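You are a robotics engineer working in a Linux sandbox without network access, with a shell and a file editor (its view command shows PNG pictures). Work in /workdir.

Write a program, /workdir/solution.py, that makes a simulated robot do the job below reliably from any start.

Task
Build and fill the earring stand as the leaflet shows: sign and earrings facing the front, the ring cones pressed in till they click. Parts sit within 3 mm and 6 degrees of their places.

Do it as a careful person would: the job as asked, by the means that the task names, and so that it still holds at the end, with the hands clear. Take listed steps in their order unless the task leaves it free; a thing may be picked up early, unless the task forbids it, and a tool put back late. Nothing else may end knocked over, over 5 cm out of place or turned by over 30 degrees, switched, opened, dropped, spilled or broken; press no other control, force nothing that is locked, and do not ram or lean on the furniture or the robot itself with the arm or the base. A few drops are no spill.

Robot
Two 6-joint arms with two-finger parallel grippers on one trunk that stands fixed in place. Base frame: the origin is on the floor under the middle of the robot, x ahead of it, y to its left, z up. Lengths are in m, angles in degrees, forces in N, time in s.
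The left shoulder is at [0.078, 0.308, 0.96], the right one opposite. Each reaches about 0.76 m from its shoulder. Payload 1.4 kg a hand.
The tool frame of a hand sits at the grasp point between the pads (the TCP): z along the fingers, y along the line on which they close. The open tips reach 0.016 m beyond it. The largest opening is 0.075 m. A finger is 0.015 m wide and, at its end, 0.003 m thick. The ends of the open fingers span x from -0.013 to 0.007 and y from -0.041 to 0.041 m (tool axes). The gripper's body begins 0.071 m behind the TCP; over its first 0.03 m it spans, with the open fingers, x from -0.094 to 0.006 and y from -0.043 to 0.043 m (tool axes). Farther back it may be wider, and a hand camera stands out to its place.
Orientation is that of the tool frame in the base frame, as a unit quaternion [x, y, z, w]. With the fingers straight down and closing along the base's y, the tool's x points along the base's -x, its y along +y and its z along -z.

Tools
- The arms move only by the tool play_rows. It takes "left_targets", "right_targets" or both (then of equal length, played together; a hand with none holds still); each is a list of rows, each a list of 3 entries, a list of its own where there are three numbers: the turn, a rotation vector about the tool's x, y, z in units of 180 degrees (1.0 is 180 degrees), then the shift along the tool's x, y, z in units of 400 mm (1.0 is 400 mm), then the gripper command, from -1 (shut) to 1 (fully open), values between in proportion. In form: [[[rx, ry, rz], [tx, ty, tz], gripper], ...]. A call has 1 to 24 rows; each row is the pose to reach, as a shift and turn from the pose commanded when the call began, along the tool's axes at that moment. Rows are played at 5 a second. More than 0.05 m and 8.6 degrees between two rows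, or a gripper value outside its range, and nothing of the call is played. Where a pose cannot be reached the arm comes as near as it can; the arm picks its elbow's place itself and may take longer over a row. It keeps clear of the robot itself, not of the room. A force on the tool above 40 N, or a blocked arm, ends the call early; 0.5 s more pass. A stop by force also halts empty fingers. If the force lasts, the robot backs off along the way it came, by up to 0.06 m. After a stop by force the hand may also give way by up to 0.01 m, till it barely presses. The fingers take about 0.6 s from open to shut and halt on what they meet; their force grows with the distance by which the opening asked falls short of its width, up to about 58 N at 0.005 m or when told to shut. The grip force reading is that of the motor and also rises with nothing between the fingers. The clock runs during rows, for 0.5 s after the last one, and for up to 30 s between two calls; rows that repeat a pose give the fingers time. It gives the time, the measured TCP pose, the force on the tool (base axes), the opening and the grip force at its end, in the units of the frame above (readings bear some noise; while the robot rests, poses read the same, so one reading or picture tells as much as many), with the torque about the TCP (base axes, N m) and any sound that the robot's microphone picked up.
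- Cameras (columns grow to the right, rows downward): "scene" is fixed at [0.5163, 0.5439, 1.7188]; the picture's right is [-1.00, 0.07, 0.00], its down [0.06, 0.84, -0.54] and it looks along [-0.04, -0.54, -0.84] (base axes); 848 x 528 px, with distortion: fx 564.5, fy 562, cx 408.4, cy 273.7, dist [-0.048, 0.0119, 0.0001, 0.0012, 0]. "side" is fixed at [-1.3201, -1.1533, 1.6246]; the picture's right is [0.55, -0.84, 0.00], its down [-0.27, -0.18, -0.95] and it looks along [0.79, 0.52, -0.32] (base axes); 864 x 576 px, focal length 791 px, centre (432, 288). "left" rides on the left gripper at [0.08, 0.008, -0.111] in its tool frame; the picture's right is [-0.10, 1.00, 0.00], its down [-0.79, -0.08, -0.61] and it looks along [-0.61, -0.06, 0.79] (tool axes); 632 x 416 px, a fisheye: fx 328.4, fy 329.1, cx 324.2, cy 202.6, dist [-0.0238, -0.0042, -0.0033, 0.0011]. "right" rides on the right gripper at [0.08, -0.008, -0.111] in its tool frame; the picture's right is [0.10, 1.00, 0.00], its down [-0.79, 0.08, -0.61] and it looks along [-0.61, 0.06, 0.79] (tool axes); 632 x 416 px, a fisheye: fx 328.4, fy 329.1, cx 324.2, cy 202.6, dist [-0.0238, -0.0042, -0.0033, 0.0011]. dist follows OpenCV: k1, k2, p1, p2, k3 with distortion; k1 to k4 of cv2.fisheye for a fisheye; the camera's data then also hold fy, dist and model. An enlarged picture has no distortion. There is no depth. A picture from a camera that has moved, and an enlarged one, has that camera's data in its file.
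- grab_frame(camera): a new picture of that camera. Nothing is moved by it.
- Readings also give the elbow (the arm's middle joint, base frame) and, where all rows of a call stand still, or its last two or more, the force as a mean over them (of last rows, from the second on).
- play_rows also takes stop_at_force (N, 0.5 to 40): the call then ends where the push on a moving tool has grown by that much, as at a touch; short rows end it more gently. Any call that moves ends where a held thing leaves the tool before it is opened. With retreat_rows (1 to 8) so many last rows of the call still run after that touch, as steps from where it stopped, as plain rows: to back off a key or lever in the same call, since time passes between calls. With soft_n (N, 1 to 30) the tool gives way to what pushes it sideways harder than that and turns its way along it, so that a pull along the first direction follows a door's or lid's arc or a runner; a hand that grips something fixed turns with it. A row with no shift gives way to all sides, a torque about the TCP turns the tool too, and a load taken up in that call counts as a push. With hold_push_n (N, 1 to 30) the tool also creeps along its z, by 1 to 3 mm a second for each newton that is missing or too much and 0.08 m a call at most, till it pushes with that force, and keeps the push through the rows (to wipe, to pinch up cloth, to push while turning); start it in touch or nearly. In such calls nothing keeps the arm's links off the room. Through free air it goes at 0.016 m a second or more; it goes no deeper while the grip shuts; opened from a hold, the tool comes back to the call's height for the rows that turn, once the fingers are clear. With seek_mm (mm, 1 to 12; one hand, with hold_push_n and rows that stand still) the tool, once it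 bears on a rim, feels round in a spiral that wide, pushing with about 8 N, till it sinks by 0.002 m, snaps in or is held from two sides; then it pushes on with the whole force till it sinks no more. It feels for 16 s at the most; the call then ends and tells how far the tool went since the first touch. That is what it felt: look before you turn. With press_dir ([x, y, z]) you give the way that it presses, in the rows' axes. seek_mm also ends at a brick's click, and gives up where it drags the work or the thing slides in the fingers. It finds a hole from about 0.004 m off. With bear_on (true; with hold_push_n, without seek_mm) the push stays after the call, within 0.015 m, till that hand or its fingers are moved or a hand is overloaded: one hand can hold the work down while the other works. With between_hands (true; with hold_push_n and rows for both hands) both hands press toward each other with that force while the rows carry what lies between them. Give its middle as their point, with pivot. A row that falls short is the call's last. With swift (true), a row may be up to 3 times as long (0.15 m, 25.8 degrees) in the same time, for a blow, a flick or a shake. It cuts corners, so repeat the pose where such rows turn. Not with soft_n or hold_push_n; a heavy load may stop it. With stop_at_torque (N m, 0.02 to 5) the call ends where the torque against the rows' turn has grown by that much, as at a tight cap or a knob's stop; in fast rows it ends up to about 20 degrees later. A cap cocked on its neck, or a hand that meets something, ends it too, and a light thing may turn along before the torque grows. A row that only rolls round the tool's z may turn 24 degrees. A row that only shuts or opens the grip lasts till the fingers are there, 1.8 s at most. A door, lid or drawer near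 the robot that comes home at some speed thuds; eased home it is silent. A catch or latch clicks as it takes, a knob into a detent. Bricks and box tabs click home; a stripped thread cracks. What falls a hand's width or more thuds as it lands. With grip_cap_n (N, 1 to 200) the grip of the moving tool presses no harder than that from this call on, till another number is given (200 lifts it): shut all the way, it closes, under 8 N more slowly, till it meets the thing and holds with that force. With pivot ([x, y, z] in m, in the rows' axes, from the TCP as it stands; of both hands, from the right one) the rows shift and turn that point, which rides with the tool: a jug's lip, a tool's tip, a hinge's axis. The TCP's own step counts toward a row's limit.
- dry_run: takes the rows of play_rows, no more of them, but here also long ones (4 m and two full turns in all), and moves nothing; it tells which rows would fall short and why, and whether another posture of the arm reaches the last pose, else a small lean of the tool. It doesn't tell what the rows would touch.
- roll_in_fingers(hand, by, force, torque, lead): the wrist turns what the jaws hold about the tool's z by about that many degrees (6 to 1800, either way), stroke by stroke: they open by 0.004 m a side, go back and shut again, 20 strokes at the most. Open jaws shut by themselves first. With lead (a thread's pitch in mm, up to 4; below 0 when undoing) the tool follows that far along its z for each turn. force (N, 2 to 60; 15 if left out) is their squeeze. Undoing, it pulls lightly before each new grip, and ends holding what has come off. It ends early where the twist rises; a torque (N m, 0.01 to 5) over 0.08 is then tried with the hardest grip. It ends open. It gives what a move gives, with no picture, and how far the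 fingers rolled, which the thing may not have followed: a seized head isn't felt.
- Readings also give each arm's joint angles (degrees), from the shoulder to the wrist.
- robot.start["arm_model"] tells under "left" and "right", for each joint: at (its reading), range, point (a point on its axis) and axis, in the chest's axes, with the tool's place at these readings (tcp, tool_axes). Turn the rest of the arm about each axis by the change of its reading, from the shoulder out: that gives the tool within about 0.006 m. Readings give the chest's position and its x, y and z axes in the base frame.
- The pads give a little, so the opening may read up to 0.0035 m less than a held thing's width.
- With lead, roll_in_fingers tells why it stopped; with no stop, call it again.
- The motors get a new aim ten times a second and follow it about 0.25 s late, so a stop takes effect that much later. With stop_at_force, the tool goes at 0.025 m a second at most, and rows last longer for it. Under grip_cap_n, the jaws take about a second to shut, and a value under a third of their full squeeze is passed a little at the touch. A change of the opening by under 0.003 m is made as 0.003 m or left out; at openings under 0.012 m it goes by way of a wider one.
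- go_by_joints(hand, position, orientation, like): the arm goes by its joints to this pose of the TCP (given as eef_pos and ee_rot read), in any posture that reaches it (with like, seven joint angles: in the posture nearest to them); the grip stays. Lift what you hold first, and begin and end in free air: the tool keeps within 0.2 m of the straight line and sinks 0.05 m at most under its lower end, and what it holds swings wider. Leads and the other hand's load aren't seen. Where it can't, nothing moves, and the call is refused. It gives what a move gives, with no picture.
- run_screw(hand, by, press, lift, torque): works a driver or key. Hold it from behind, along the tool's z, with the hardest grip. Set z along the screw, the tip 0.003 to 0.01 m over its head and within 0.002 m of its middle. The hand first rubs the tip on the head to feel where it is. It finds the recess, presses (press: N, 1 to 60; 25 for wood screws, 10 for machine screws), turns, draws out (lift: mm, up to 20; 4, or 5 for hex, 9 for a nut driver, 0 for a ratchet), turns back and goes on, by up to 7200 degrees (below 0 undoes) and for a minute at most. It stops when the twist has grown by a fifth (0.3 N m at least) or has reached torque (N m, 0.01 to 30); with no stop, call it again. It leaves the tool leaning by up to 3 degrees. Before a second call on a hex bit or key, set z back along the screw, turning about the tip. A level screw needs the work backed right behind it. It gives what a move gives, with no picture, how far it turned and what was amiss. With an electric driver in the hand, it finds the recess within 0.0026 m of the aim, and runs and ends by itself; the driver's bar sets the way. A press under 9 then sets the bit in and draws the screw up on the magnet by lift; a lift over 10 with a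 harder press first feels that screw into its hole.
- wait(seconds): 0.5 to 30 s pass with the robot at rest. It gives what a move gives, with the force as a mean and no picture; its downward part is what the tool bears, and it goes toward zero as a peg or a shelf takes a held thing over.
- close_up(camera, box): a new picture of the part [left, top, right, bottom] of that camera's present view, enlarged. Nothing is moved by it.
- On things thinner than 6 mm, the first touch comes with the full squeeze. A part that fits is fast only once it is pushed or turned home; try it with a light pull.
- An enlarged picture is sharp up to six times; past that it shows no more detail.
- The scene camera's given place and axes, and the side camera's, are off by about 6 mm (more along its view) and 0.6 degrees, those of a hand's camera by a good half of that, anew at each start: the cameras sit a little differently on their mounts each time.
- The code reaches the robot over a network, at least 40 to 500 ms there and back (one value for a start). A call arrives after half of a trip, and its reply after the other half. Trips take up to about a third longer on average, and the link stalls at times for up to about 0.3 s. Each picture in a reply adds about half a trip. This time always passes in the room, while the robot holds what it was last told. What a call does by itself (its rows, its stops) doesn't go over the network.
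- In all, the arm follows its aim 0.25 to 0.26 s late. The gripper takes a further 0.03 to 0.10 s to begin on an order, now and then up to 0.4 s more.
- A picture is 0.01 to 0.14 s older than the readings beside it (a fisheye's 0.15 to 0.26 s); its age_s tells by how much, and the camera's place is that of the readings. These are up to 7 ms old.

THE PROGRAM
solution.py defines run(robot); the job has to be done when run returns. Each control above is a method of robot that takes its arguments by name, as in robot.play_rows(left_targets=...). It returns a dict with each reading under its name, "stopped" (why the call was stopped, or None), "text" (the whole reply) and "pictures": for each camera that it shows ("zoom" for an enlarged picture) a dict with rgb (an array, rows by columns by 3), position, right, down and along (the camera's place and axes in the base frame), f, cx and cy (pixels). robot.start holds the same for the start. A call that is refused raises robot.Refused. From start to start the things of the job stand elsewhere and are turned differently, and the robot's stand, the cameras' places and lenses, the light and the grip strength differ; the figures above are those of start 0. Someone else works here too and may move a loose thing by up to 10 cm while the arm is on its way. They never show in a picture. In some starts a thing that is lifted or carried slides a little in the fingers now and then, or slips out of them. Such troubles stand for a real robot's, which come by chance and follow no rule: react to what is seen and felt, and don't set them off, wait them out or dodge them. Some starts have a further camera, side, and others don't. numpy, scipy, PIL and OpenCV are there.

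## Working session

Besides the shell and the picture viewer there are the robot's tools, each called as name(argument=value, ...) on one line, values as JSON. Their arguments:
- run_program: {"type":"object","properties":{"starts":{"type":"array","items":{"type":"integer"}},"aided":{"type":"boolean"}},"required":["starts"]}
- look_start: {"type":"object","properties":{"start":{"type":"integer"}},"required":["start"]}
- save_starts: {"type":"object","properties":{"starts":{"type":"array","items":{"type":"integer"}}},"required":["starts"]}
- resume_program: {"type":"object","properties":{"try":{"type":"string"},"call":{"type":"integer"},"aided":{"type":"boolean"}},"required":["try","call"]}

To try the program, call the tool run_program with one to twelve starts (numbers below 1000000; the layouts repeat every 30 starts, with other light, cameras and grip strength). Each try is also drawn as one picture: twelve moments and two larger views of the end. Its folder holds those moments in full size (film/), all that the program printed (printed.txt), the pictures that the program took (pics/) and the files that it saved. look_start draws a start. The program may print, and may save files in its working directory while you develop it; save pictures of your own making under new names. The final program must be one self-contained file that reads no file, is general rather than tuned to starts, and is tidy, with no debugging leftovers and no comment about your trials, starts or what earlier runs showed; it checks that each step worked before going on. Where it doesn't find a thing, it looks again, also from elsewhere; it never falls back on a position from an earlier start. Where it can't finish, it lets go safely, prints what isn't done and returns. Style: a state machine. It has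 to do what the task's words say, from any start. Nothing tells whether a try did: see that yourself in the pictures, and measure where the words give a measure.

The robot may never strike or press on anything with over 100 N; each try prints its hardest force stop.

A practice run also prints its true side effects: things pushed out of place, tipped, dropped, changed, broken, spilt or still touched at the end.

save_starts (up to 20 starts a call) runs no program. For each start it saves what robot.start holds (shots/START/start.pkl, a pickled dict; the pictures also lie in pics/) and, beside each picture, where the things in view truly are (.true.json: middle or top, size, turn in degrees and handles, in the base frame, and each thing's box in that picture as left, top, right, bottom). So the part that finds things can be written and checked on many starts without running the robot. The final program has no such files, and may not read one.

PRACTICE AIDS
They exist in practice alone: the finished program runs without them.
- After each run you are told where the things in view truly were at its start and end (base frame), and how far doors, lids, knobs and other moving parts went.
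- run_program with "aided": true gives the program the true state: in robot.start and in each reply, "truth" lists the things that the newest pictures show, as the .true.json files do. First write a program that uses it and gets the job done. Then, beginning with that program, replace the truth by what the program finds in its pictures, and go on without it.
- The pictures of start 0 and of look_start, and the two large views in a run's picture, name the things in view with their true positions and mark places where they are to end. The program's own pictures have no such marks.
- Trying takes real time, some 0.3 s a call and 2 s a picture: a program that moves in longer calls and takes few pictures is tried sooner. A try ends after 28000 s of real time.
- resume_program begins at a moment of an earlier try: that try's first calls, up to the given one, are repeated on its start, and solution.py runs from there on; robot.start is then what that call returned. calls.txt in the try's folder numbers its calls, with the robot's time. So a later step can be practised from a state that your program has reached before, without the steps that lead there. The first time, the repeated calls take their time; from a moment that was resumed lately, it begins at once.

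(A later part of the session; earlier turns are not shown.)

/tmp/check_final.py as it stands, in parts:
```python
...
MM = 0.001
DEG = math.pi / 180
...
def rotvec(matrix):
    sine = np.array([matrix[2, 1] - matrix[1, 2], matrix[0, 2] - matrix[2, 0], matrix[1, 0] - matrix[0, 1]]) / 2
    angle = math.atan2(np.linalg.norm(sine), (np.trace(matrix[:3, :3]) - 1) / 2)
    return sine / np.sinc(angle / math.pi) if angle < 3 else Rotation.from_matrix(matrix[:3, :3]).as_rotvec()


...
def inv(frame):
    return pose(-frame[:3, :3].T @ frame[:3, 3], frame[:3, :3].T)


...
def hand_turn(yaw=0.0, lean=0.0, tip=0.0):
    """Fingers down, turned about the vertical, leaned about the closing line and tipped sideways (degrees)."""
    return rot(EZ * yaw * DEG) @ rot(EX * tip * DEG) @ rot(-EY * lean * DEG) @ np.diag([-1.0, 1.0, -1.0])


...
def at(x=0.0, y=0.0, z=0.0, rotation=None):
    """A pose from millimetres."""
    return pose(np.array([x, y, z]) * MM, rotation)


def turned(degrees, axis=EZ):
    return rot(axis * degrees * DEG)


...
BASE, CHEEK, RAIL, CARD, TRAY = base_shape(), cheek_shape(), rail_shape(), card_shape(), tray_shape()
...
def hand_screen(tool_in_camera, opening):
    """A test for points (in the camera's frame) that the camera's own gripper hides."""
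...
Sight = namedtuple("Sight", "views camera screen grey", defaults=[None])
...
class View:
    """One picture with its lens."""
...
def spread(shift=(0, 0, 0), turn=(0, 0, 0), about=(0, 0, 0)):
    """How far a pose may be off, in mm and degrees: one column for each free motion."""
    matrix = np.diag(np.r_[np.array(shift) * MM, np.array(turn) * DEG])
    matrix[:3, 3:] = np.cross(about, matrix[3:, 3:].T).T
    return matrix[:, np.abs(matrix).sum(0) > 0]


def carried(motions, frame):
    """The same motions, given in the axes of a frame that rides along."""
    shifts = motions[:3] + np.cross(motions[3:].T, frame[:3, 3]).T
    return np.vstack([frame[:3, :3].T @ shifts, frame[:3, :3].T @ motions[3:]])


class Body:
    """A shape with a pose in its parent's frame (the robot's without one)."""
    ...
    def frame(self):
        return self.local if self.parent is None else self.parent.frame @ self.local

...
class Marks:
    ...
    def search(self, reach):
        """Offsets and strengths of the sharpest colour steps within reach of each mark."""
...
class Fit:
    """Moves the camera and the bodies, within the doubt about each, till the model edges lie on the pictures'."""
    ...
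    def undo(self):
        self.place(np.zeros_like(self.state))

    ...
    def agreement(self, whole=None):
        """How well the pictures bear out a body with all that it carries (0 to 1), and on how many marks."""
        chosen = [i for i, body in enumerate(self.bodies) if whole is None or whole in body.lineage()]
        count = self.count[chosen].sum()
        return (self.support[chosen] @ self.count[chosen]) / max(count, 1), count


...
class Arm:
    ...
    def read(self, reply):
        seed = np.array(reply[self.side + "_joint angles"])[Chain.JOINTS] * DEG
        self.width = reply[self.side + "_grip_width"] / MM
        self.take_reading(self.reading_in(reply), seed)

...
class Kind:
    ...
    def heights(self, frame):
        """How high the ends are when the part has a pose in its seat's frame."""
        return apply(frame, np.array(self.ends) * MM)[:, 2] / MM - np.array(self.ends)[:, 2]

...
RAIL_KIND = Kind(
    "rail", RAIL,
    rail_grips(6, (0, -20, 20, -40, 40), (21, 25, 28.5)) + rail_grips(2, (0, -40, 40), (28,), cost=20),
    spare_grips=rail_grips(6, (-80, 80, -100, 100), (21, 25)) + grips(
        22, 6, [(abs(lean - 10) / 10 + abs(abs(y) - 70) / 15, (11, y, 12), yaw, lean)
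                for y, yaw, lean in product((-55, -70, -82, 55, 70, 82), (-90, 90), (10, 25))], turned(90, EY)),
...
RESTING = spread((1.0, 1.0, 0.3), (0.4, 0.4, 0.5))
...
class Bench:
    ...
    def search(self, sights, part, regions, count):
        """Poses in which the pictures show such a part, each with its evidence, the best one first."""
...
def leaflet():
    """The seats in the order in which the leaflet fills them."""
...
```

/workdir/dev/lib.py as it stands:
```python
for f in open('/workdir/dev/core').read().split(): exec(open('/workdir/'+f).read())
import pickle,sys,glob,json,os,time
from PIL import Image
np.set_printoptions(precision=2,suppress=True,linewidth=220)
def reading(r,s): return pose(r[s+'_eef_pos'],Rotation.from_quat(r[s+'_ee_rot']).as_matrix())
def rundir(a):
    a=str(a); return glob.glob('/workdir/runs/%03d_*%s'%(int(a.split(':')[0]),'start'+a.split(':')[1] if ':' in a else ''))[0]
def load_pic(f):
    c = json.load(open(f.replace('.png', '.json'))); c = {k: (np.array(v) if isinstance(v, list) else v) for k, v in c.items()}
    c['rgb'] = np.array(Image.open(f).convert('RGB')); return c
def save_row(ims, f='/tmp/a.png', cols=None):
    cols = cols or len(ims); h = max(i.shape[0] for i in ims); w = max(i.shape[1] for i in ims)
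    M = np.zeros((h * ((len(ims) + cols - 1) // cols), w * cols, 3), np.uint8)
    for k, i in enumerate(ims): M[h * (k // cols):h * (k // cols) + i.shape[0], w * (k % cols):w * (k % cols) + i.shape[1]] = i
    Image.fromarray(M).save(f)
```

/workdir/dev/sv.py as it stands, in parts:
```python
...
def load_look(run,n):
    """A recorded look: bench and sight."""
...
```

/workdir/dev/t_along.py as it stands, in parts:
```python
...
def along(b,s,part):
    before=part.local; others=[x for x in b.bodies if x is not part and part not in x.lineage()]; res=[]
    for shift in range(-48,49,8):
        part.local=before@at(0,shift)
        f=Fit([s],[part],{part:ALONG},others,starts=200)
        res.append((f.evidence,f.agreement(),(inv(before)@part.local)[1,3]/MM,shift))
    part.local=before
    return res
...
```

View /tmp/a.png

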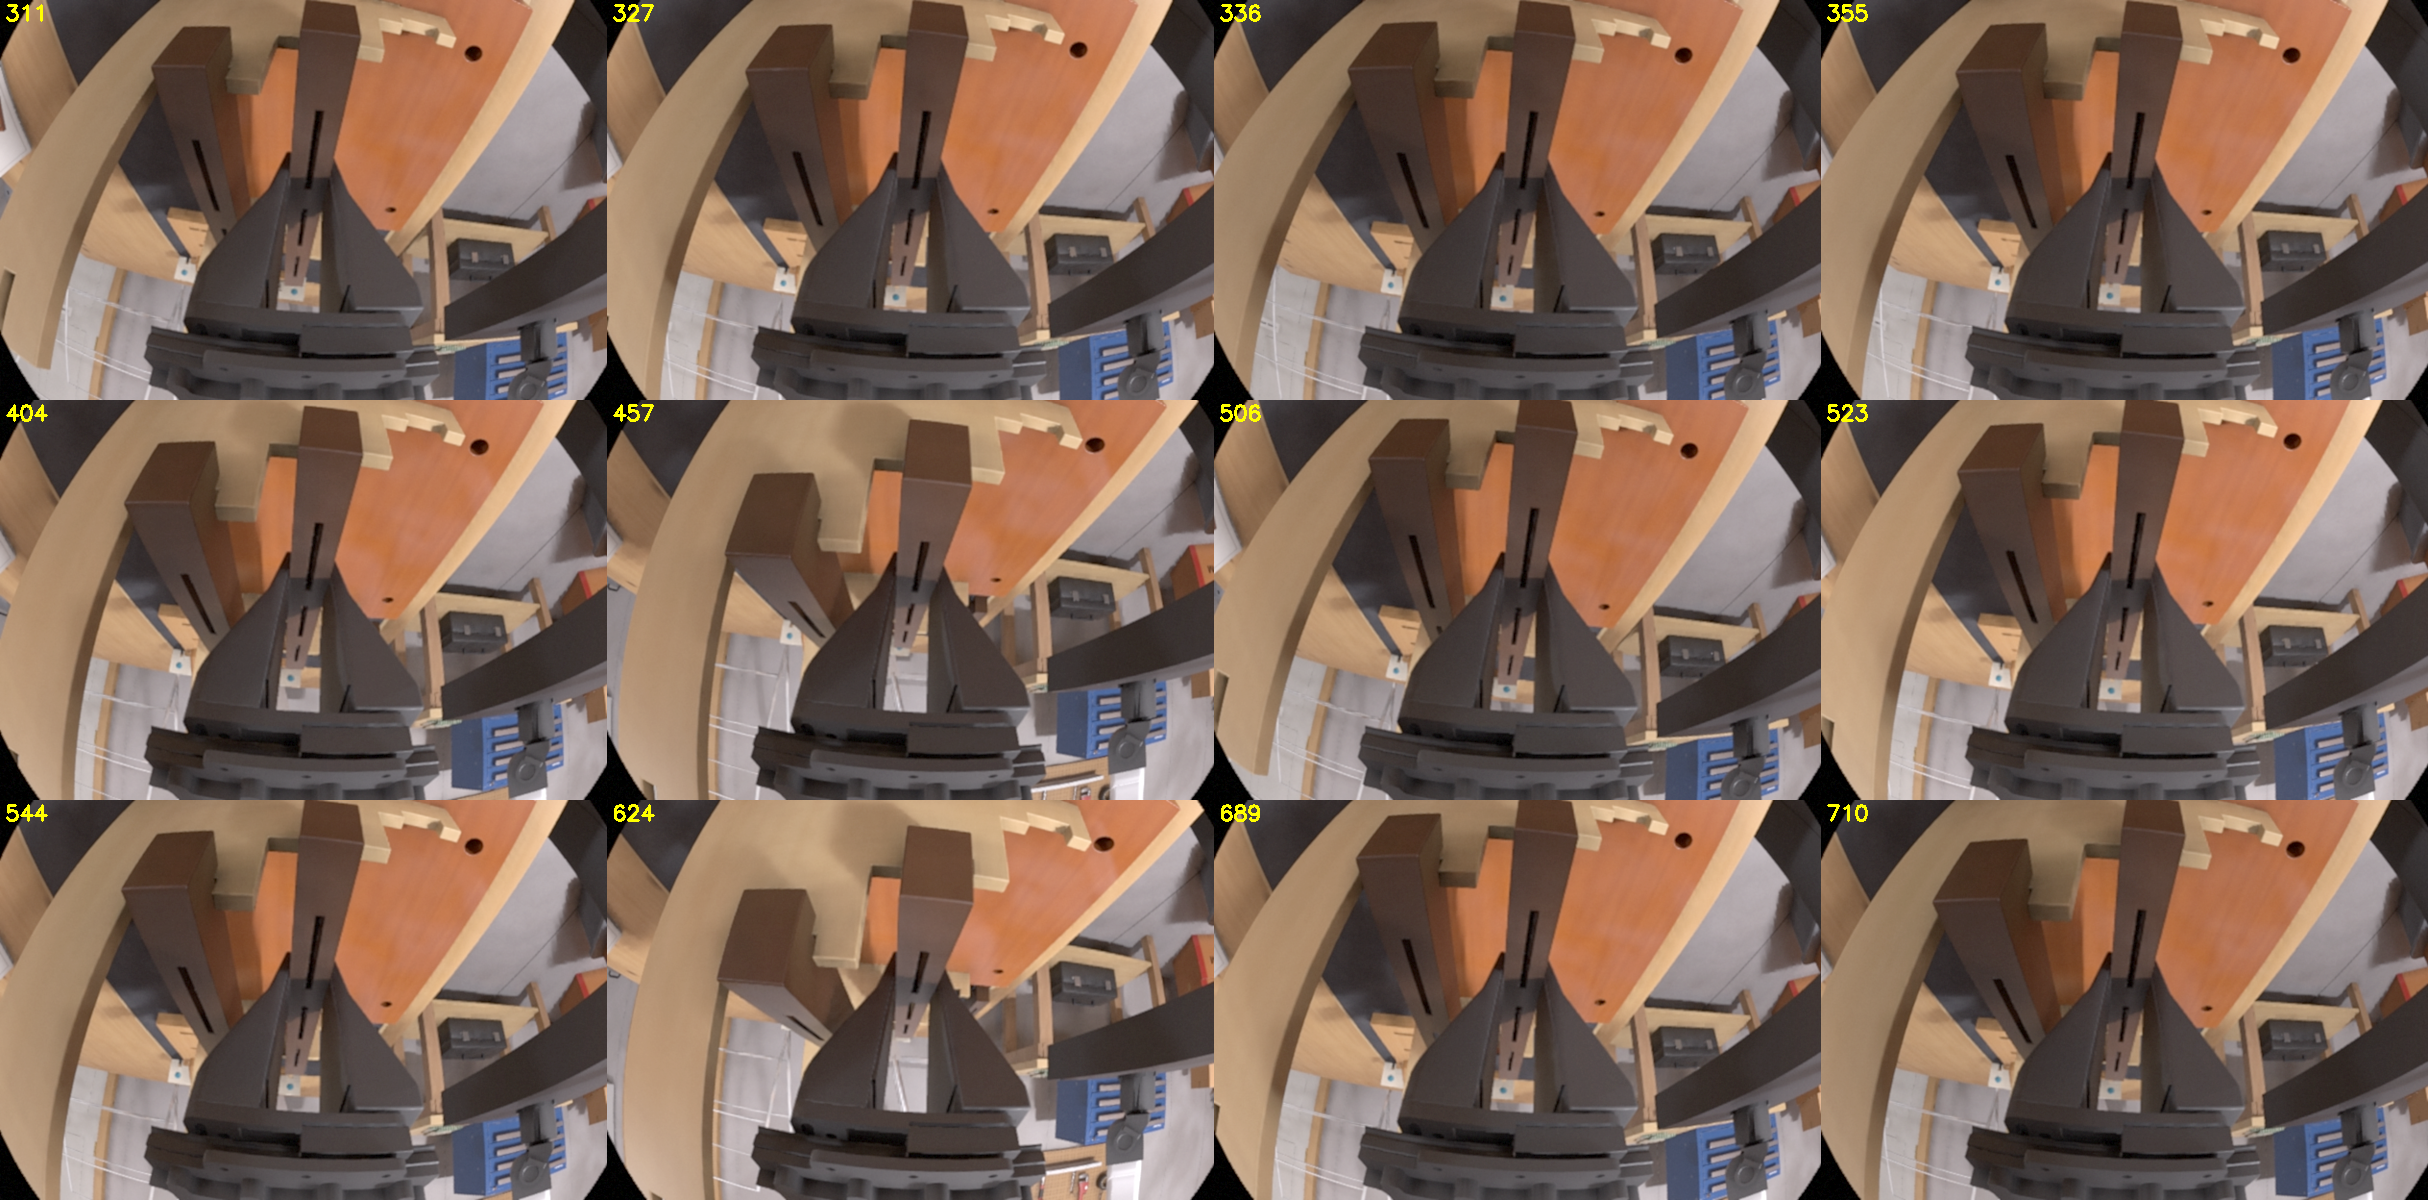

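```bash
cd /workdir; grep -n "=====\|pressed" runs/045_start319/log.txt | head -24 | cut -c1-150; cat > dev/t_len3.py <<'EOF'
# true pose of a held rail against its seat, in the pictures of an un-logged try: RUN:START seatindex pics...
exec(open('/workdir/dev/sv.py').read())
cv2.setNumThreads(1)
s0=sys.argv[1].split(':')[1]; d=rundir(sys.argv[1]); mounts={}; k=int(sys.argv[2])
for f in sorted(glob.glob(rundir('45:'+s0)+'/look0*.pkl')):
    L=pickle.load(open(f,'rb')); mounts['left' if L['mount'][1,3]>0 else 'right']=L['mount']
seats=leaflet(); prev=None
for n in map(int,sys.argv[3:]):
    f=glob.glob(d+'/pics/%03d_*.png'%n)[0]; side=f.split('_')[-1][:-4]; mount=mounts[side]
    vs=[View(load_pic(f)),View(load_pic(glob.glob(d+'/pics/%03d_*.png'%(n+1))[0]))]
    cam=Body(None,mount); s=Sight(vs,cam,hand_screen(inv(mount),15)); res=[]
    for lean,y in product((5,20,35,50),(-40,-20,0,20,40,60)) if prev is None else [(None,None)]:
      for dy in (-7,0,7):
        b=Body(RAIL,(inv(at(0,y,21,hand_turn(-90,lean))) if prev is None else prev[0])@at(0,dy,0))
        ft=Fit([s],[b],{b:carried(spread((4,2,4),(2,5,2)),b.local)},starts=500 if prev is None else 2000); res.append((ft.evidence,ft.agreement(),b.local))
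    ev,ag,loc=max(res,key=lambda r:r[0]); rail=Body(RAIL,loc); res=[]
    for flip in (0,180):
      for rep in range(3):
        base=Body(BASE,loc@at(rotation=turned(flip))@at(0,0,-6)@inv(seats[2+k].local))
        parts=[base]+[Body(CHEEK,x.local,base) for x in seats[:2]]+[Body(RAIL,x.local,base) for x in seats[2:2+k]]
        ft=Fit([s],parts,{base:carried(spread((3,4,4),(2,3,1.5))*(1+rep*.5),inv(seats[2+k].local))},[rail],starts=3000); res.append((ft.evidence,ft.agreement(),base.local,flip))
    ev2,ag2,bl,flip=max(res,key=lambda r:r[0]); prev=(loc,bl)
    off=inv(bl@seats[2+k].local)@loc@at(rotation=turned(flip)); g=inv(loc)
    print(n,side,'grip',(g[:3,3]/MM).round(1),'lean %.0f'%(math.acos(-g[2,2])/DEG),'%.2f'%ag[0],'| stand %.2f/%d'%ag2,'off',(off[:3,3]/MM).round(1),(rotvec(off)/DEG).round(1),'ends',RAIL_KIND.heights(off).round(1))
EOF
python3 dev/t_len3.py 42:319 1 308 311 327 336 346 355 363 376 386 395 404 412 428 506 523 530 544 673 689 696 710
```

```text
28:[19]    ===== park rail left [ 0.   -0.34 -0.94] [378.4 389.6 752.1] [ 0.  0. 21.]
44:[49]    ===== park rail left [ 0.    0.34 -0.94] [333.4 389.6 752.1] [ 0.  0. 21.]
56:[74]    ===== draw_base base left [ 0.42  0.   -0.91] [419.9 102.7 771.1] [-10.  113.2   8. ]
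68:[104]    ===== fit_in cheek left [ 0.67  0.   -0.74] [372.7   3.  771.1] [64.  0. 36.]
84:      pressed [ 1.6 -0.2 -0.5] [-0.3 -0.7  0.2]
87:[149]    ===== fit_in cheek left [ 0.67  0.   -0.74] [371.  199.7 771.1] [64.  0. 36.]
103:      pressed [ 1.4 -0.6  1.7] [-0.4 -0.5  0.3]
106:[195]    ===== fit_in rail left [ 0.   -0.34 -0.94] [465.2 102.1 838.5] [ 0. 20. 21.]
121:      pressed [0.1 3.3 0.3] [ 0.  -0.3 -0.2]
124:[241]    ===== fit_in rail right [ 0.    0.34 -0.94] [426.9 102.9 810.4] [  0. -40.  21.]
141:      pressed [1.  0.2 3.5] [-1.6 -0.9  0.6]
144:      pressed [ 0.9 -1.6  3.5] [-1.8 -0.5  0.6]
147:      pressed [1.4 0.7 3.2] [-1.4 -0.7  0.5]
150:      pressed [ 1.1 -2.1  3.3] [-1.6 -0.6  0.6]
157:      pressed [-0.9 -0.1  0.9] [0.3 0.2 0.2]
160:[341]    ===== fit_in rail left [ 0.   -0.09 -1.  ] [388.9 101.1 782.4] [ 0.  0. 21.]
173:      pressed [-0.4  1.   0.3] [-0.1  0.4  0. ]
176:[383]    ===== fit_in sign left [ 0.   -0.83 -0.56] [499.1 102.  905.7] [ 0. 45. 36.]
196:      pressed [1.  2.4 0.6] [-0.3 -0.3  0.1]
199:[439]    ===== fit_in card right [ 0.77  0.   -0.64] [465.4  39.9 849.1] [-4.  0. 35.]
217:      pressed [ 0.6 -0.3  0.1] [0.  0.3 0.1]
220:[486]    ===== fit_in card left [ 0.67  0.   -0.74] [465.6 102.1 849.4] [-4.  0. 35.]
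236:      pressed [0.2 0.8 0.1] [ 0.1  0.2 -0.2]
239:[530]    ===== fit_in card left [ 0.85  0.   -0.53] [465.4 164.8 849.5] [-4.  0. 35.]
308 right grip [-0.2 43.  21.4] lean 20 0.83 | stand 0.75/544 off [  4.1 -10.1  11.4] [-0.3 -3.7 -0.6] ends [11.8 11. ]
311 right grip [-0.2 43.1 21.5] lean 20 0.83 | stand 0.75/530 off [ 2.6 -4.4 13.8] [ 0.1 -3.7 -0.3] ends [13.7 14. ]
327 right grip [-0.2 43.2 21.5] lean 20 0.82 | stand 0.74/508 off [1.4 0.1 5.5] [-0.8 -0.3  0.4] ends [6.8 4.2]
336 right grip [-0.2 43.2 21.5] lean 20 0.82 | stand 0.52/507 off [ 0.9 -1.5  4.5] [-1.3 -0.7  0.5] ends [6.7 2.2]
346 right grip [-0.2 43.2 21.4] lean 21 0.82 | stand 0.74/516 off [1.8 0.  4.3] [-0.7 -0.6  0.5] ends [5.5 3.1]
355 right grip [-0.2 43.2 21.5] lean 21 0.82 | stand 0.51/515 off [ 1.2 -1.6  4.6] [-1.1 -0.6  0.7] ends [6.5 2.7]
363 right grip [-0.2 43.2 21.5] lean 21 0.84 | stand 0.74/544 off [ 3.5  4.7 17.9] [ 0.3 -3.9  0.1] ends [17.3 18.4]
376 right grip [-0.2 43.3 21.5] lean 22 0.82 | stand 0.51/506 off [ 0.2 -1.7  3.8] [-1.7 -0.9  0.3] ends [6.7 0.9]
386 right grip [-0.2 43.3 21.4] lean 22 0.82 | stand 0.75/522 off [ 0.8 -0.   3.4] [-1.2 -0.7  0.3] ends [5.5 1.4]
395 right grip [-0.2 43.7 21.3] lean 24 0.82 | stand 0.67/532 off [ 0.6 -0.3  3.5] [-1.6 -0.5  0.5] ends [6.3 0.7]
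404 right grip [-0.2 43.9 21.1] lean 26 0.82 | stand 0.73/555 off [1.3 0.5 2.8] [-1.5 -0.4  0.3] ends [5.5 0.2]
412 right grip [-0.2 43.8 20.9] lean 26 0.82 | stand 0.75/604 off [ 3.2 -3.7 14.9] [ 0.2 -3.7  0.3] ends [14.6 15.2]
428 right grip [-0.2 44.  20.6] lean 28 0.82 | stand 0.73/562 off [1.1 0.5 3. ] [-1.6  0.   0.1] ends [5.8 0.3]
506 right grip [-0.2 40.6 20.5] lean 20 0.85 | stand 0.74/550 off [ 3.6 -4.9 15. ] [-0.1 -4.5  0.2] ends [15.2 14.8]
523 right grip [-0.1 40.6 20.1] lean 23 0.84 | stand 0.58/522 off [ 1.9 -1.6  7.6] [-1.8 -1.1  0.2] ends [10.7  4.5]
530 right grip [-0.1 40.6 20.1] lean 23 0.84 | stand 0.69/536 off [ 3.   2.7 16.3] [ 0.  -4.7 -0.3] ends [16.2 16.4]
544 right grip [-0.2 40.8 20. ] lean 24 0.83 | stand 0.71/516 off [ 1.  -1.2  3.7] [-1.9 -1.3  0.3] ends [6.9 0.4]
673 right grip [-0.2 40.2 20.6] lean 20 0.85 | stand 0.75/539 off [ 3.1 -5.3 14. ] [-0.  -4.5 -0.1] ends [14.1 14. ]
689 right grip [-0.2 40.2 20.3] lean 22 0.84 | stand 0.73/522 off [ 1.7 -1.9 10.7] [-2.  -1.2  0.4] ends [14.2  7.3]
696 right grip [-0.2 40.2 20.3] lean 22 0.84 | stand 0.76/542 off [ 4.5  2.9 16.5] [ 0.4 -4.7  0.3] ends [16.  17.1]
710 right grip [-0.2 40.2 20.4] lean 22 0.84 | stand 0.71/509 off [ 0.3 -1.   0.4] [-0.1 -0.8  0.1] ends [0.7 0.2]
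```

```bash
cd /workdir; cat > dev/t_press.py <<'EOF'
import glob,re,sys,collections,numpy as np
stat=collections.defaultdict(list)
for d in sorted(sum((glob.glob('/workdir/runs/%03d_*'%int(r)) for r in sys.argv[1:]),[])):
    try: lines=open(d+'/log.txt').read().split('\n')
    except: continue
    cur=None; seqs=[]
    for l in lines:
        m=re.search(r'===== (\w+) (ring cone|\w+) (\w+) \[.*?\] \[.*?\] \[(.*?)\]',l)
        if m: cur=[m.group(2),float(m.group(4).split()[1]),[],l[:6],m.group(3)]; seqs.append(cur)
        m=re.search(r'===== take \[.*?\] \[.*?\] \[(.*?)\]',l)
        if m: cur=[cur[0],float(m.group(1).split()[1]),[],l[:6],'take']; seqs.append(cur)
        m=re.search(r'pressed (MISSED )?\[(.*?)\] \[(.*?)\]',l)
        if m and cur: cur[2].append(('M' if m.group(1) else '')+'%s|%s'%(' '.join(m.group(2).split()),' '.join(m.group(3).split())))
        if 'FAILED' in l and cur: cur[2].append('F')
    for name,y,seq,c,side in seqs:
        if seq:
            stat[(name,abs(y) if name=='rail' else 0)].append(len([s for s in seq if s!='F']))
            if len(seq)>1 and name in('rail','sign','cheek'): print(d[-12:],c,name,side,y,' ; '.join(seq)[:260])
for k,v in sorted(stat.items()): print(k,len(v),np.bincount(v)[1:])
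EOF
python3 dev/t_press.py 33 34 38 39 40 45
```

```text
033_start199 [264]  rail right -40.0 1.3 0.5 2.9|-1.4 -0.3 0.4 ; 1.4 0.6 2.6|-1.5 0.1 0.6 ; 1.8 -0.1 4.9|-1.3 -0.5 0.8 ; 1.4 -2.9 3.|-1.6 -0.4 0.8 ; F ; -0.2 -1. 0.3|0.2 0.6 -0.1
033_start199 [358]  rail left 0.0 0.1 1.1 2.8|-1.1 0.4 0.1 ; 0.8 -0.1 3.|-0.9 -0. 0.4 ; 0.8 0.5 3.1|-1.1 0.2 0.3 ; 1. -0.6 3.1|-0.7 -0.4 0.4 ; F ; -0.4 -0.9 -0.|0.3 0.3 -0.2
033_start199 [448]  sign left 45.0 -1.3 -1.2 18.|0.3 -0.4 0.3 ; F ; -0.2 -1.7 0.9|-0.5 0.1 -0.
033_start200 [222]  rail right -20.0 0.7 4.1 2.6|1.2 -0. 0.1 ; 0.9 -3.9 0.3|-0.2 0.3 0.1
033_start201 [203]  rail right -20.0 0.3 2.9 2.4|-1.5 -0.7 -0. ; 0.3 0.5 0.3|0.2 -0.4 -0.1
033_start202 [200]  rail right -20.0 0.7 3.8 3.3|1.5 0.1 -0.1 ; 0.6 2.1 3.|1.3 0. -0. ; 0.8 3.3 3.|1.4 -0.3 -0. ; 0.6 1.9 2.9|1.3 0.6 0. ; F ; 0.2 -1.7 0.4|-0.1 0.5 -0.
033_start202 [408]  rail take 0.0 0.6 0.1 3.4|-1.5 -0.4 0.1 ; 0.9 -0.1 3.2|-1.6 -0.2 0.3 ; 0.9 0.5 3.1|-1.7 -0.6 0.2 ; 1. -0.3 3.1|-1.7 -0.6 0.3 ; F ; -0.2 -0.3 0.3|0. 0.6 0.2
033_start204 [130]  rail right 0.0 0.8 4.8 3.1|1.5 -0.1 0.2 ; 0.6 -0.2 2.8|1.4 0.3 0.1 ; 0.7 3.7 2.9|1.5 0. 0.1 ; 0.7 0.8 3.|1.5 -0.1 0. ; F ; 0.3 -1.3 0.4|-0.1 0.6 -0.1
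033_start204 [319]  sign left 45.0 -2. -0.5 16.5|-0.7 -0.1 0.9 ; F ; 0.3 0. 0.9|-0.5 0.2 -0.3
033_start205 [121]  cheek left 0.0 4. -1. 6.9|0.2 -2.2 -0.1 ; 2.8 -1.1 5.|0.1 -2.5 -0. ; 2.7 -1.1 5.5|0.5 -2.1 -0. ; 2.4 -1.2 5.|0.4 -2.4 0. ; F ; 1.4 -0. -0.1|0. -0.2 -0.1
033_start209 [311]  rail take 20.0 -0.6 4.8 5.3|-0.2 0.8 0.1 ; -0.5 -0.3 0.1|-0.3 0.5 0.2
034_start211 [197]  rail right -20.0 0.7 3.1 2.8|1.5 0.4 -0. ; 0.6 2.3 2.6|1.4 0.7 0.1 ; 0.6 3.1 2.6|1.4 0.3 0.1 ; 0.5 -1.7 0.1|-0.2 0.4 0.1
034_start213 [162]  rail left 0.0 1. -2.3 3.3|-1.5 -0.1 0.1 ; 0.9 0.2 3.2|-1.5 0.2 0. ; 0.9 -3.7 3.3|-1.6 -0.1 0.1 ; 0.9 -0.5 3.2|-1.4 0.2 0. ; F ; 0.3 -0.8 0.6|-0. -0.3 -0.2
034_start213 [357]  sign left 45.0 -4.5 -0.5 18.6|-0.4 0.2 0.3 ; F ; 1. -0.4 0.7|-0.4 -0.7 0.2
034_start214 [109]  rail right 0.0 0.4 5.6 2.6|1.3 0.2 0.2 ; 0. -2.4 1.|0.1 -1. 0.1
034_start216 [215]  rail right -20.0 1.7 5.3 4.1|0.1 -0.5 -0.1 ; 1.2 -0.7 -1.|0. -0. -0.1
034_start216 [275]  rail right -40.0 0.4 0.9 4.8|0.2 -0.4 0.2 ; -0.2 -1.4 -0.|0.1 0.4 0.3
034_start216 [326]  rail left 0.0 -5.4 -1.5 5.5|-0.2 1.3 0.4 ; -3.9 -2.5 5.3|-0.3 0.9 0.2 ; -3.3 -2.1 5.2|-0.4 0.9 0.2 ; -2.3 -2.7 5.2|-0.4 0.2 0. ; F ; 0. -1.9 -0.4|-0.2 -0.1 -0.4
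034_start216 [429]  sign left 45.0 0.1 -0.7 16.7|0.2 -0.4 0.6 ; F ; 1.6 -2.4 1.|-0.6 -0.2 -0.2
034_start217 [205]  rail right -20.0 1.2 -1.1 8.5|-1.7 -0.5 0.1 ; F ; -0.3 -3.9 0.5|-0.3 0.5 0.2
034_start220 [253]  rail take -40.0 0.1 -5.3 5.3|0.3 0.2 -0.1 ; 0.3 -6. 4.9|0.4 0.8 -0.1 ; -0.5 0.3 0.4|0.1 -0.3 0.2
038_start234 [303]  sign left 45.0 -0.7 3.9 5.5|-0.6 -0.5 -0.1 ; 0.1 0.8 6.9|-0.5 -1. 0.3 ; 0.4 3.7 5.4|-0.2 -0. 0.5 ; 1.1 3.7 6.4|0.2 -1.1 0.5 ; F ; -1.6 0.4 7.4|-0.8 -0.1 -0.5 ; -1. 3.7 6.|-0.2 0.1 -0.1 ; -0.4 1. 7.4|-0.4 -0.5 -0. ; -0.5 2.9 5.7|-0.1 0.3 -0. ; F ; -3.3 2.5 2.7|0.7 -0.4 -1.
038_start238 [169]  rail right 0.0 1.5 3.8 2.|1.5 0.2 -0.2 ; 1.5 3.8 1.9|1.5 0.2 -0. ; 1.5 4.5 1.9|1.5 0.1 0. ; 1.2 2.9 2.2|1.4 0.3 0.2 ; F ; 0.8 -2.2 0.4|0.1 0.1 -0.2
038_start239 [196]  rail right 0.0 1.6 0.7 3.|1.8 0.8 -0.2 ; 0.9 2. 2.8|1.4 0.4 0.3 ; 1.2 2.8 2.6|1.5 0.2 0.1 ; 0.6 0.5 3.6|1.4 0.3 0.3 ; F ; 0.2 -1.6 0.7|-0.2 0.2 0.3
038_start240 [317]  rail left 0.0 0.4 0.1 3.7|-1.5 0.8 0.1 ; 1. 0.3 3.5|-1.3 -0.2 0.2 ; 1. 0. 3.5|-1.3 0.7 0.3 ; 1.4 0.6 3.5|-1.1 -0. 0.5 ; F ; -0.1 0.4 0.7|0. 0.4 -0.2
038_start241 [282]  rail right 0.0 0.3 0.2 3.7|1.3 0.1 -0.4 ; 0.5 -0.6 3.9|1.1 0.4 -0.3 ; 1.2 -0.2 3.8|0.9 -0.4 -0.5 ; 0.9 -0.2 3.9|0.8 -0. -0.4 ; F ; -0.8 -1. 0.8|-0.5 0.6 0.2
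039_start244 [262]  sign left 45.0 0.1 0.5 2.7|-1.5 0.2 -0.4 ; 0.4 -0.1 2.5|-1.4 -0.8 -0.3
039_start245 [189]  rail right -20.0 0.7 2.9 3.1|1.5 0.1 -0.1 ; 0.4 1.1 2.9|1.4 -0.1 -0. ; 0.7 3.6 3.|1.5 -0. 0. ; 0.6 1.7 2.9|1.4 0. 0. ; F ; -0. -3.1 0.5|-0.1 0.5 -0.
039_start248 [194]  rail right -20.0 0.2 4.4 1.8|1.5 0.1 -0. ; 0.4 0.5 -0.4|0.1 -0.4 0.
039_start250 [227]  rail take -40.0 0.5 0.2 3.4|-1.5 -0.5 0.4 ; 0.5 -2.1 3.3|-1.4 -0.2 0.3 ; 0.5 0.3 3.2|-1.5 -0.5 0.3 ; 0.4 -1.7 3.6|-1.6 -0.2 0.3 ; F ; -0.7 -0.7 0.3|-0.1 0.3 0.
039_start254 [234]  rail right -40.0 0.4 0.1 3.4|-1.5 -1. 0.3 ; 0.2 -0.2 3.4|-1.7 -0.7 0.4 ; 0.4 0.3 3.4|-1.3 -0.8 0.5 ; 0.4 -1.9 3.6|-1.4 -0.8 0.5 ; F ; -1.2 -0.7 1.|0.5 0.3 0.3
039_start254 [327]  rail left 0.0 -8.3 -0.8 4.8|-0.1 1.5 0.3 ; -6.7 -1.3 5.1|-0.3 0.5 0. ; -5.9 -1.2 4.8|-0.3 1. -0. ; -4.6 -1.4 4.9|-0.2 0.3 0. ; F ; -1. -1.4 -0.5|-0.2 0.6 -0.1
040_start250 [175]  rail left 20.0 0.1 5.1 3.|1.4 -0.2 -0.2 ; 0.6 2.6 3.|1.3 -0.5 0. ; 0.4 5.8 2.9|1.4 -0.2 -0.2 ; 0.1 1.6 0.3|-0.1 -0.3 -0.
040_start259 [237]  rail right -40.0 0.6 -0.2 3.6|-1.6 -0.8 0.3 ; 0.6 -2.7 3.8|-1.7 -0.6 0.4 ; 0.9 -0.3 4.5|-1. -0.9 0.4 ; 0.9 -2.8 4.2|-1.3 -0.8 0.5 ; F ; -0.1 -3.1 6.|0.1 -0.2 -0.1 ; -0.7 -0.4 1.2|0.2 -0.7 0.1
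040_start259 [344]  rail left 0.0 -0. 0.9 3.9|-0.8 0.5 0.2 ; 0.6 0.5 4.2|-0.4 0.2 0.5 ; 0.5 0.6 3.9|-0.9 0.4 0.4 ; 0.8 0.4 3.8|-0.6 -0.2 0.5 ; F ; -0.9 -0.1 0.6|0.3 0.3 -0.1
045_start310 [211]  rail right -40.0 0.5 0.2 3.1|-1.6 -1. 0.3 ; 0.6 -1.8 3.3|-1.7 -0.7 0.4 ; 0.6 0.5 3.1|-1.5 -0.9 0.6 ; 0.4 0.1 3.3|-1.7 -0.4 0.8 ; F ; -0.7 -2.9 0.2|0.1 0.2 0.1
045_start319 [241]  rail right -40.0 1. 0.2 3.5|-1.6 -0.9 0.6 ; 0.9 -1.6 3.5|-1.8 -0.5 0.6 ; 1.4 0.7 3.2|-1.4 -0.7 0.5 ; 1.1 -2.1 3.3|-1.6 -0.6 0.6 ; F ; -0.9 -0.1 0.9|0.3 0.2 0.2
('card', 0) 548 [528  19   1]
('cheek', 0) 124 [123   0   0   0   1]
('rail', 0.0) 129 [117   1   0   0  11]
('rail', 20.0) 43 [33  6  0  2  2]
('rail', 40.0) 14 [6 1 1 0 5 1]
('ring cone', 0) 117 [117]
('sign', 0) 62 [56  5  0  0  0  0  0  0  1]
```

```bash
cd /workdir; cat > dev/t_after.py <<'EOF'
exec(open('/workdir/dev/t_along.py').read().split("if __name__")[0])
d=rundir('43:329'); b,s0=load_look('45:329',67); L=pickle.load(open(rundir('45:329')+'/look067.pkl','rb'))
vs=[View(load_pic(glob.glob(d+'/pics/%03d_*.png'%n)[0])) for n in (481,482)]
import copy
ref=View(load_pic(sorted(glob.glob(rundir('45:329')+'/pics/*_left.png'))[1]))
cam=Body(None,L['camera']); s=Sight(vs,cam,hand_screen(inv(L['mount']),27))
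rail=min(b.rails,key=lambda r:r.frame[2,3])
f=Fit([s],[x for x in b.bodies if x is not rail],{cam:spread((15,20,10),(2,3,3))},[rail],starts=20000); print('cam',f.agreement())
f=Fit([s],[x for x in b.bodies if x is not rail],{cam:spread((2,2,2),(1,1,1)),b.tray:spread((0.01,0,0))},[rail],starts=2000); print('cam',f.agreement())
seat=rail.frame
for scale in (1,3,8):
    f=Fit([s],b.bodies,{cam:spread((1,1,1),(.2,.2,.2)),rail:scale*RESTING},starts=1500*min(scale,4)); off=inv(seat)@rail.frame
    print(scale,f.agreement(rail),(off[:3,3]/MM).round(1),(rotvec(off)/DEG).round(1),RAIL_KIND.heights(off)); 
    if scale==1:
        for r in along(b,s,rail): print('     ev %.0f %.2f/%d @%.1f'%(r[0],*r[1],r[2]))
    f.undo()
EOF
python3 dev/t_after.py; python3 - <<'EOF'
import glob,re,numpy as np,collections
v=collections.defaultdict(list)
for r in (33,34,38,39,40,45):
  for d in glob.glob('/workdir/runs/%03d_*'%r):
    try: L=open(d+'/log.txt').read().split('\n')
    except: continue
    for a,b in zip(L,L[1:]):
        if ' sits ' in b and 'look' in a:
            m=re.findall(r'(rail|sign|cheek|card|ring cone) (\d\.\d+)/(\d+)',a)[-1]; v[m[0]].append(float(m[1]))
for k in v: print(k,len(v[k]),np.percentile(v[k],[0,1,5,25,50]).round(2))
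EOF
```

```text
cam (np.float64(0.7062788785298755), np.int64(576))
cam (np.float64(0.7081010020760208), np.int64(575))
1 (np.float64(0.6118888747422763), np.int64(462)) [0.2 0.2 0.1] [-0.9 -0.3 -0.1] [ 1.63 -1.39]
     ev 63 0.64/356 @-48.4
     ev 60 0.61/392 @-38.7
     ev 81 0.67/422 @-25.6
     ev 81 0.66/427 @-24.9
     ev 116 0.78/432 @-19.5
     ev 103 0.73/436 @-14.1
     ev 69 0.65/480 @0.7
     ev 66 0.63/485 @8.1
     ev 60 0.61/486 @11.1
     ev 50 0.59/489 @24.5
     ev 47 0.58/493 @30.1
     ev 54 0.61/484 @37.9
     ev 75 0.66/467 @47.6
3 (np.float64(0.6142191039330974), np.int64(471)) [ 0.3  2.7 -0.2] [-1.6 -0.4 -0.1] [ 2.56 -2.93]
8 (np.float64(0.7755820803102602), np.int64(433)) [  0.1 -19.7  -1.4] [-4.9 -0.5  0. ] [ 6.95 -9.73]
cheek 124 [0.66 0.67 0.69 0.73 0.76]
rail 186 [0.69 0.72 0.75 0.79 0.81]
sign 62 [0.66 0.66 0.75 0.8  0.82]
card 547 [0.64 0.72 0.78 0.83 0.85]
ring cone 116 [0.61 0.62 0.64 0.71 0.76]
```

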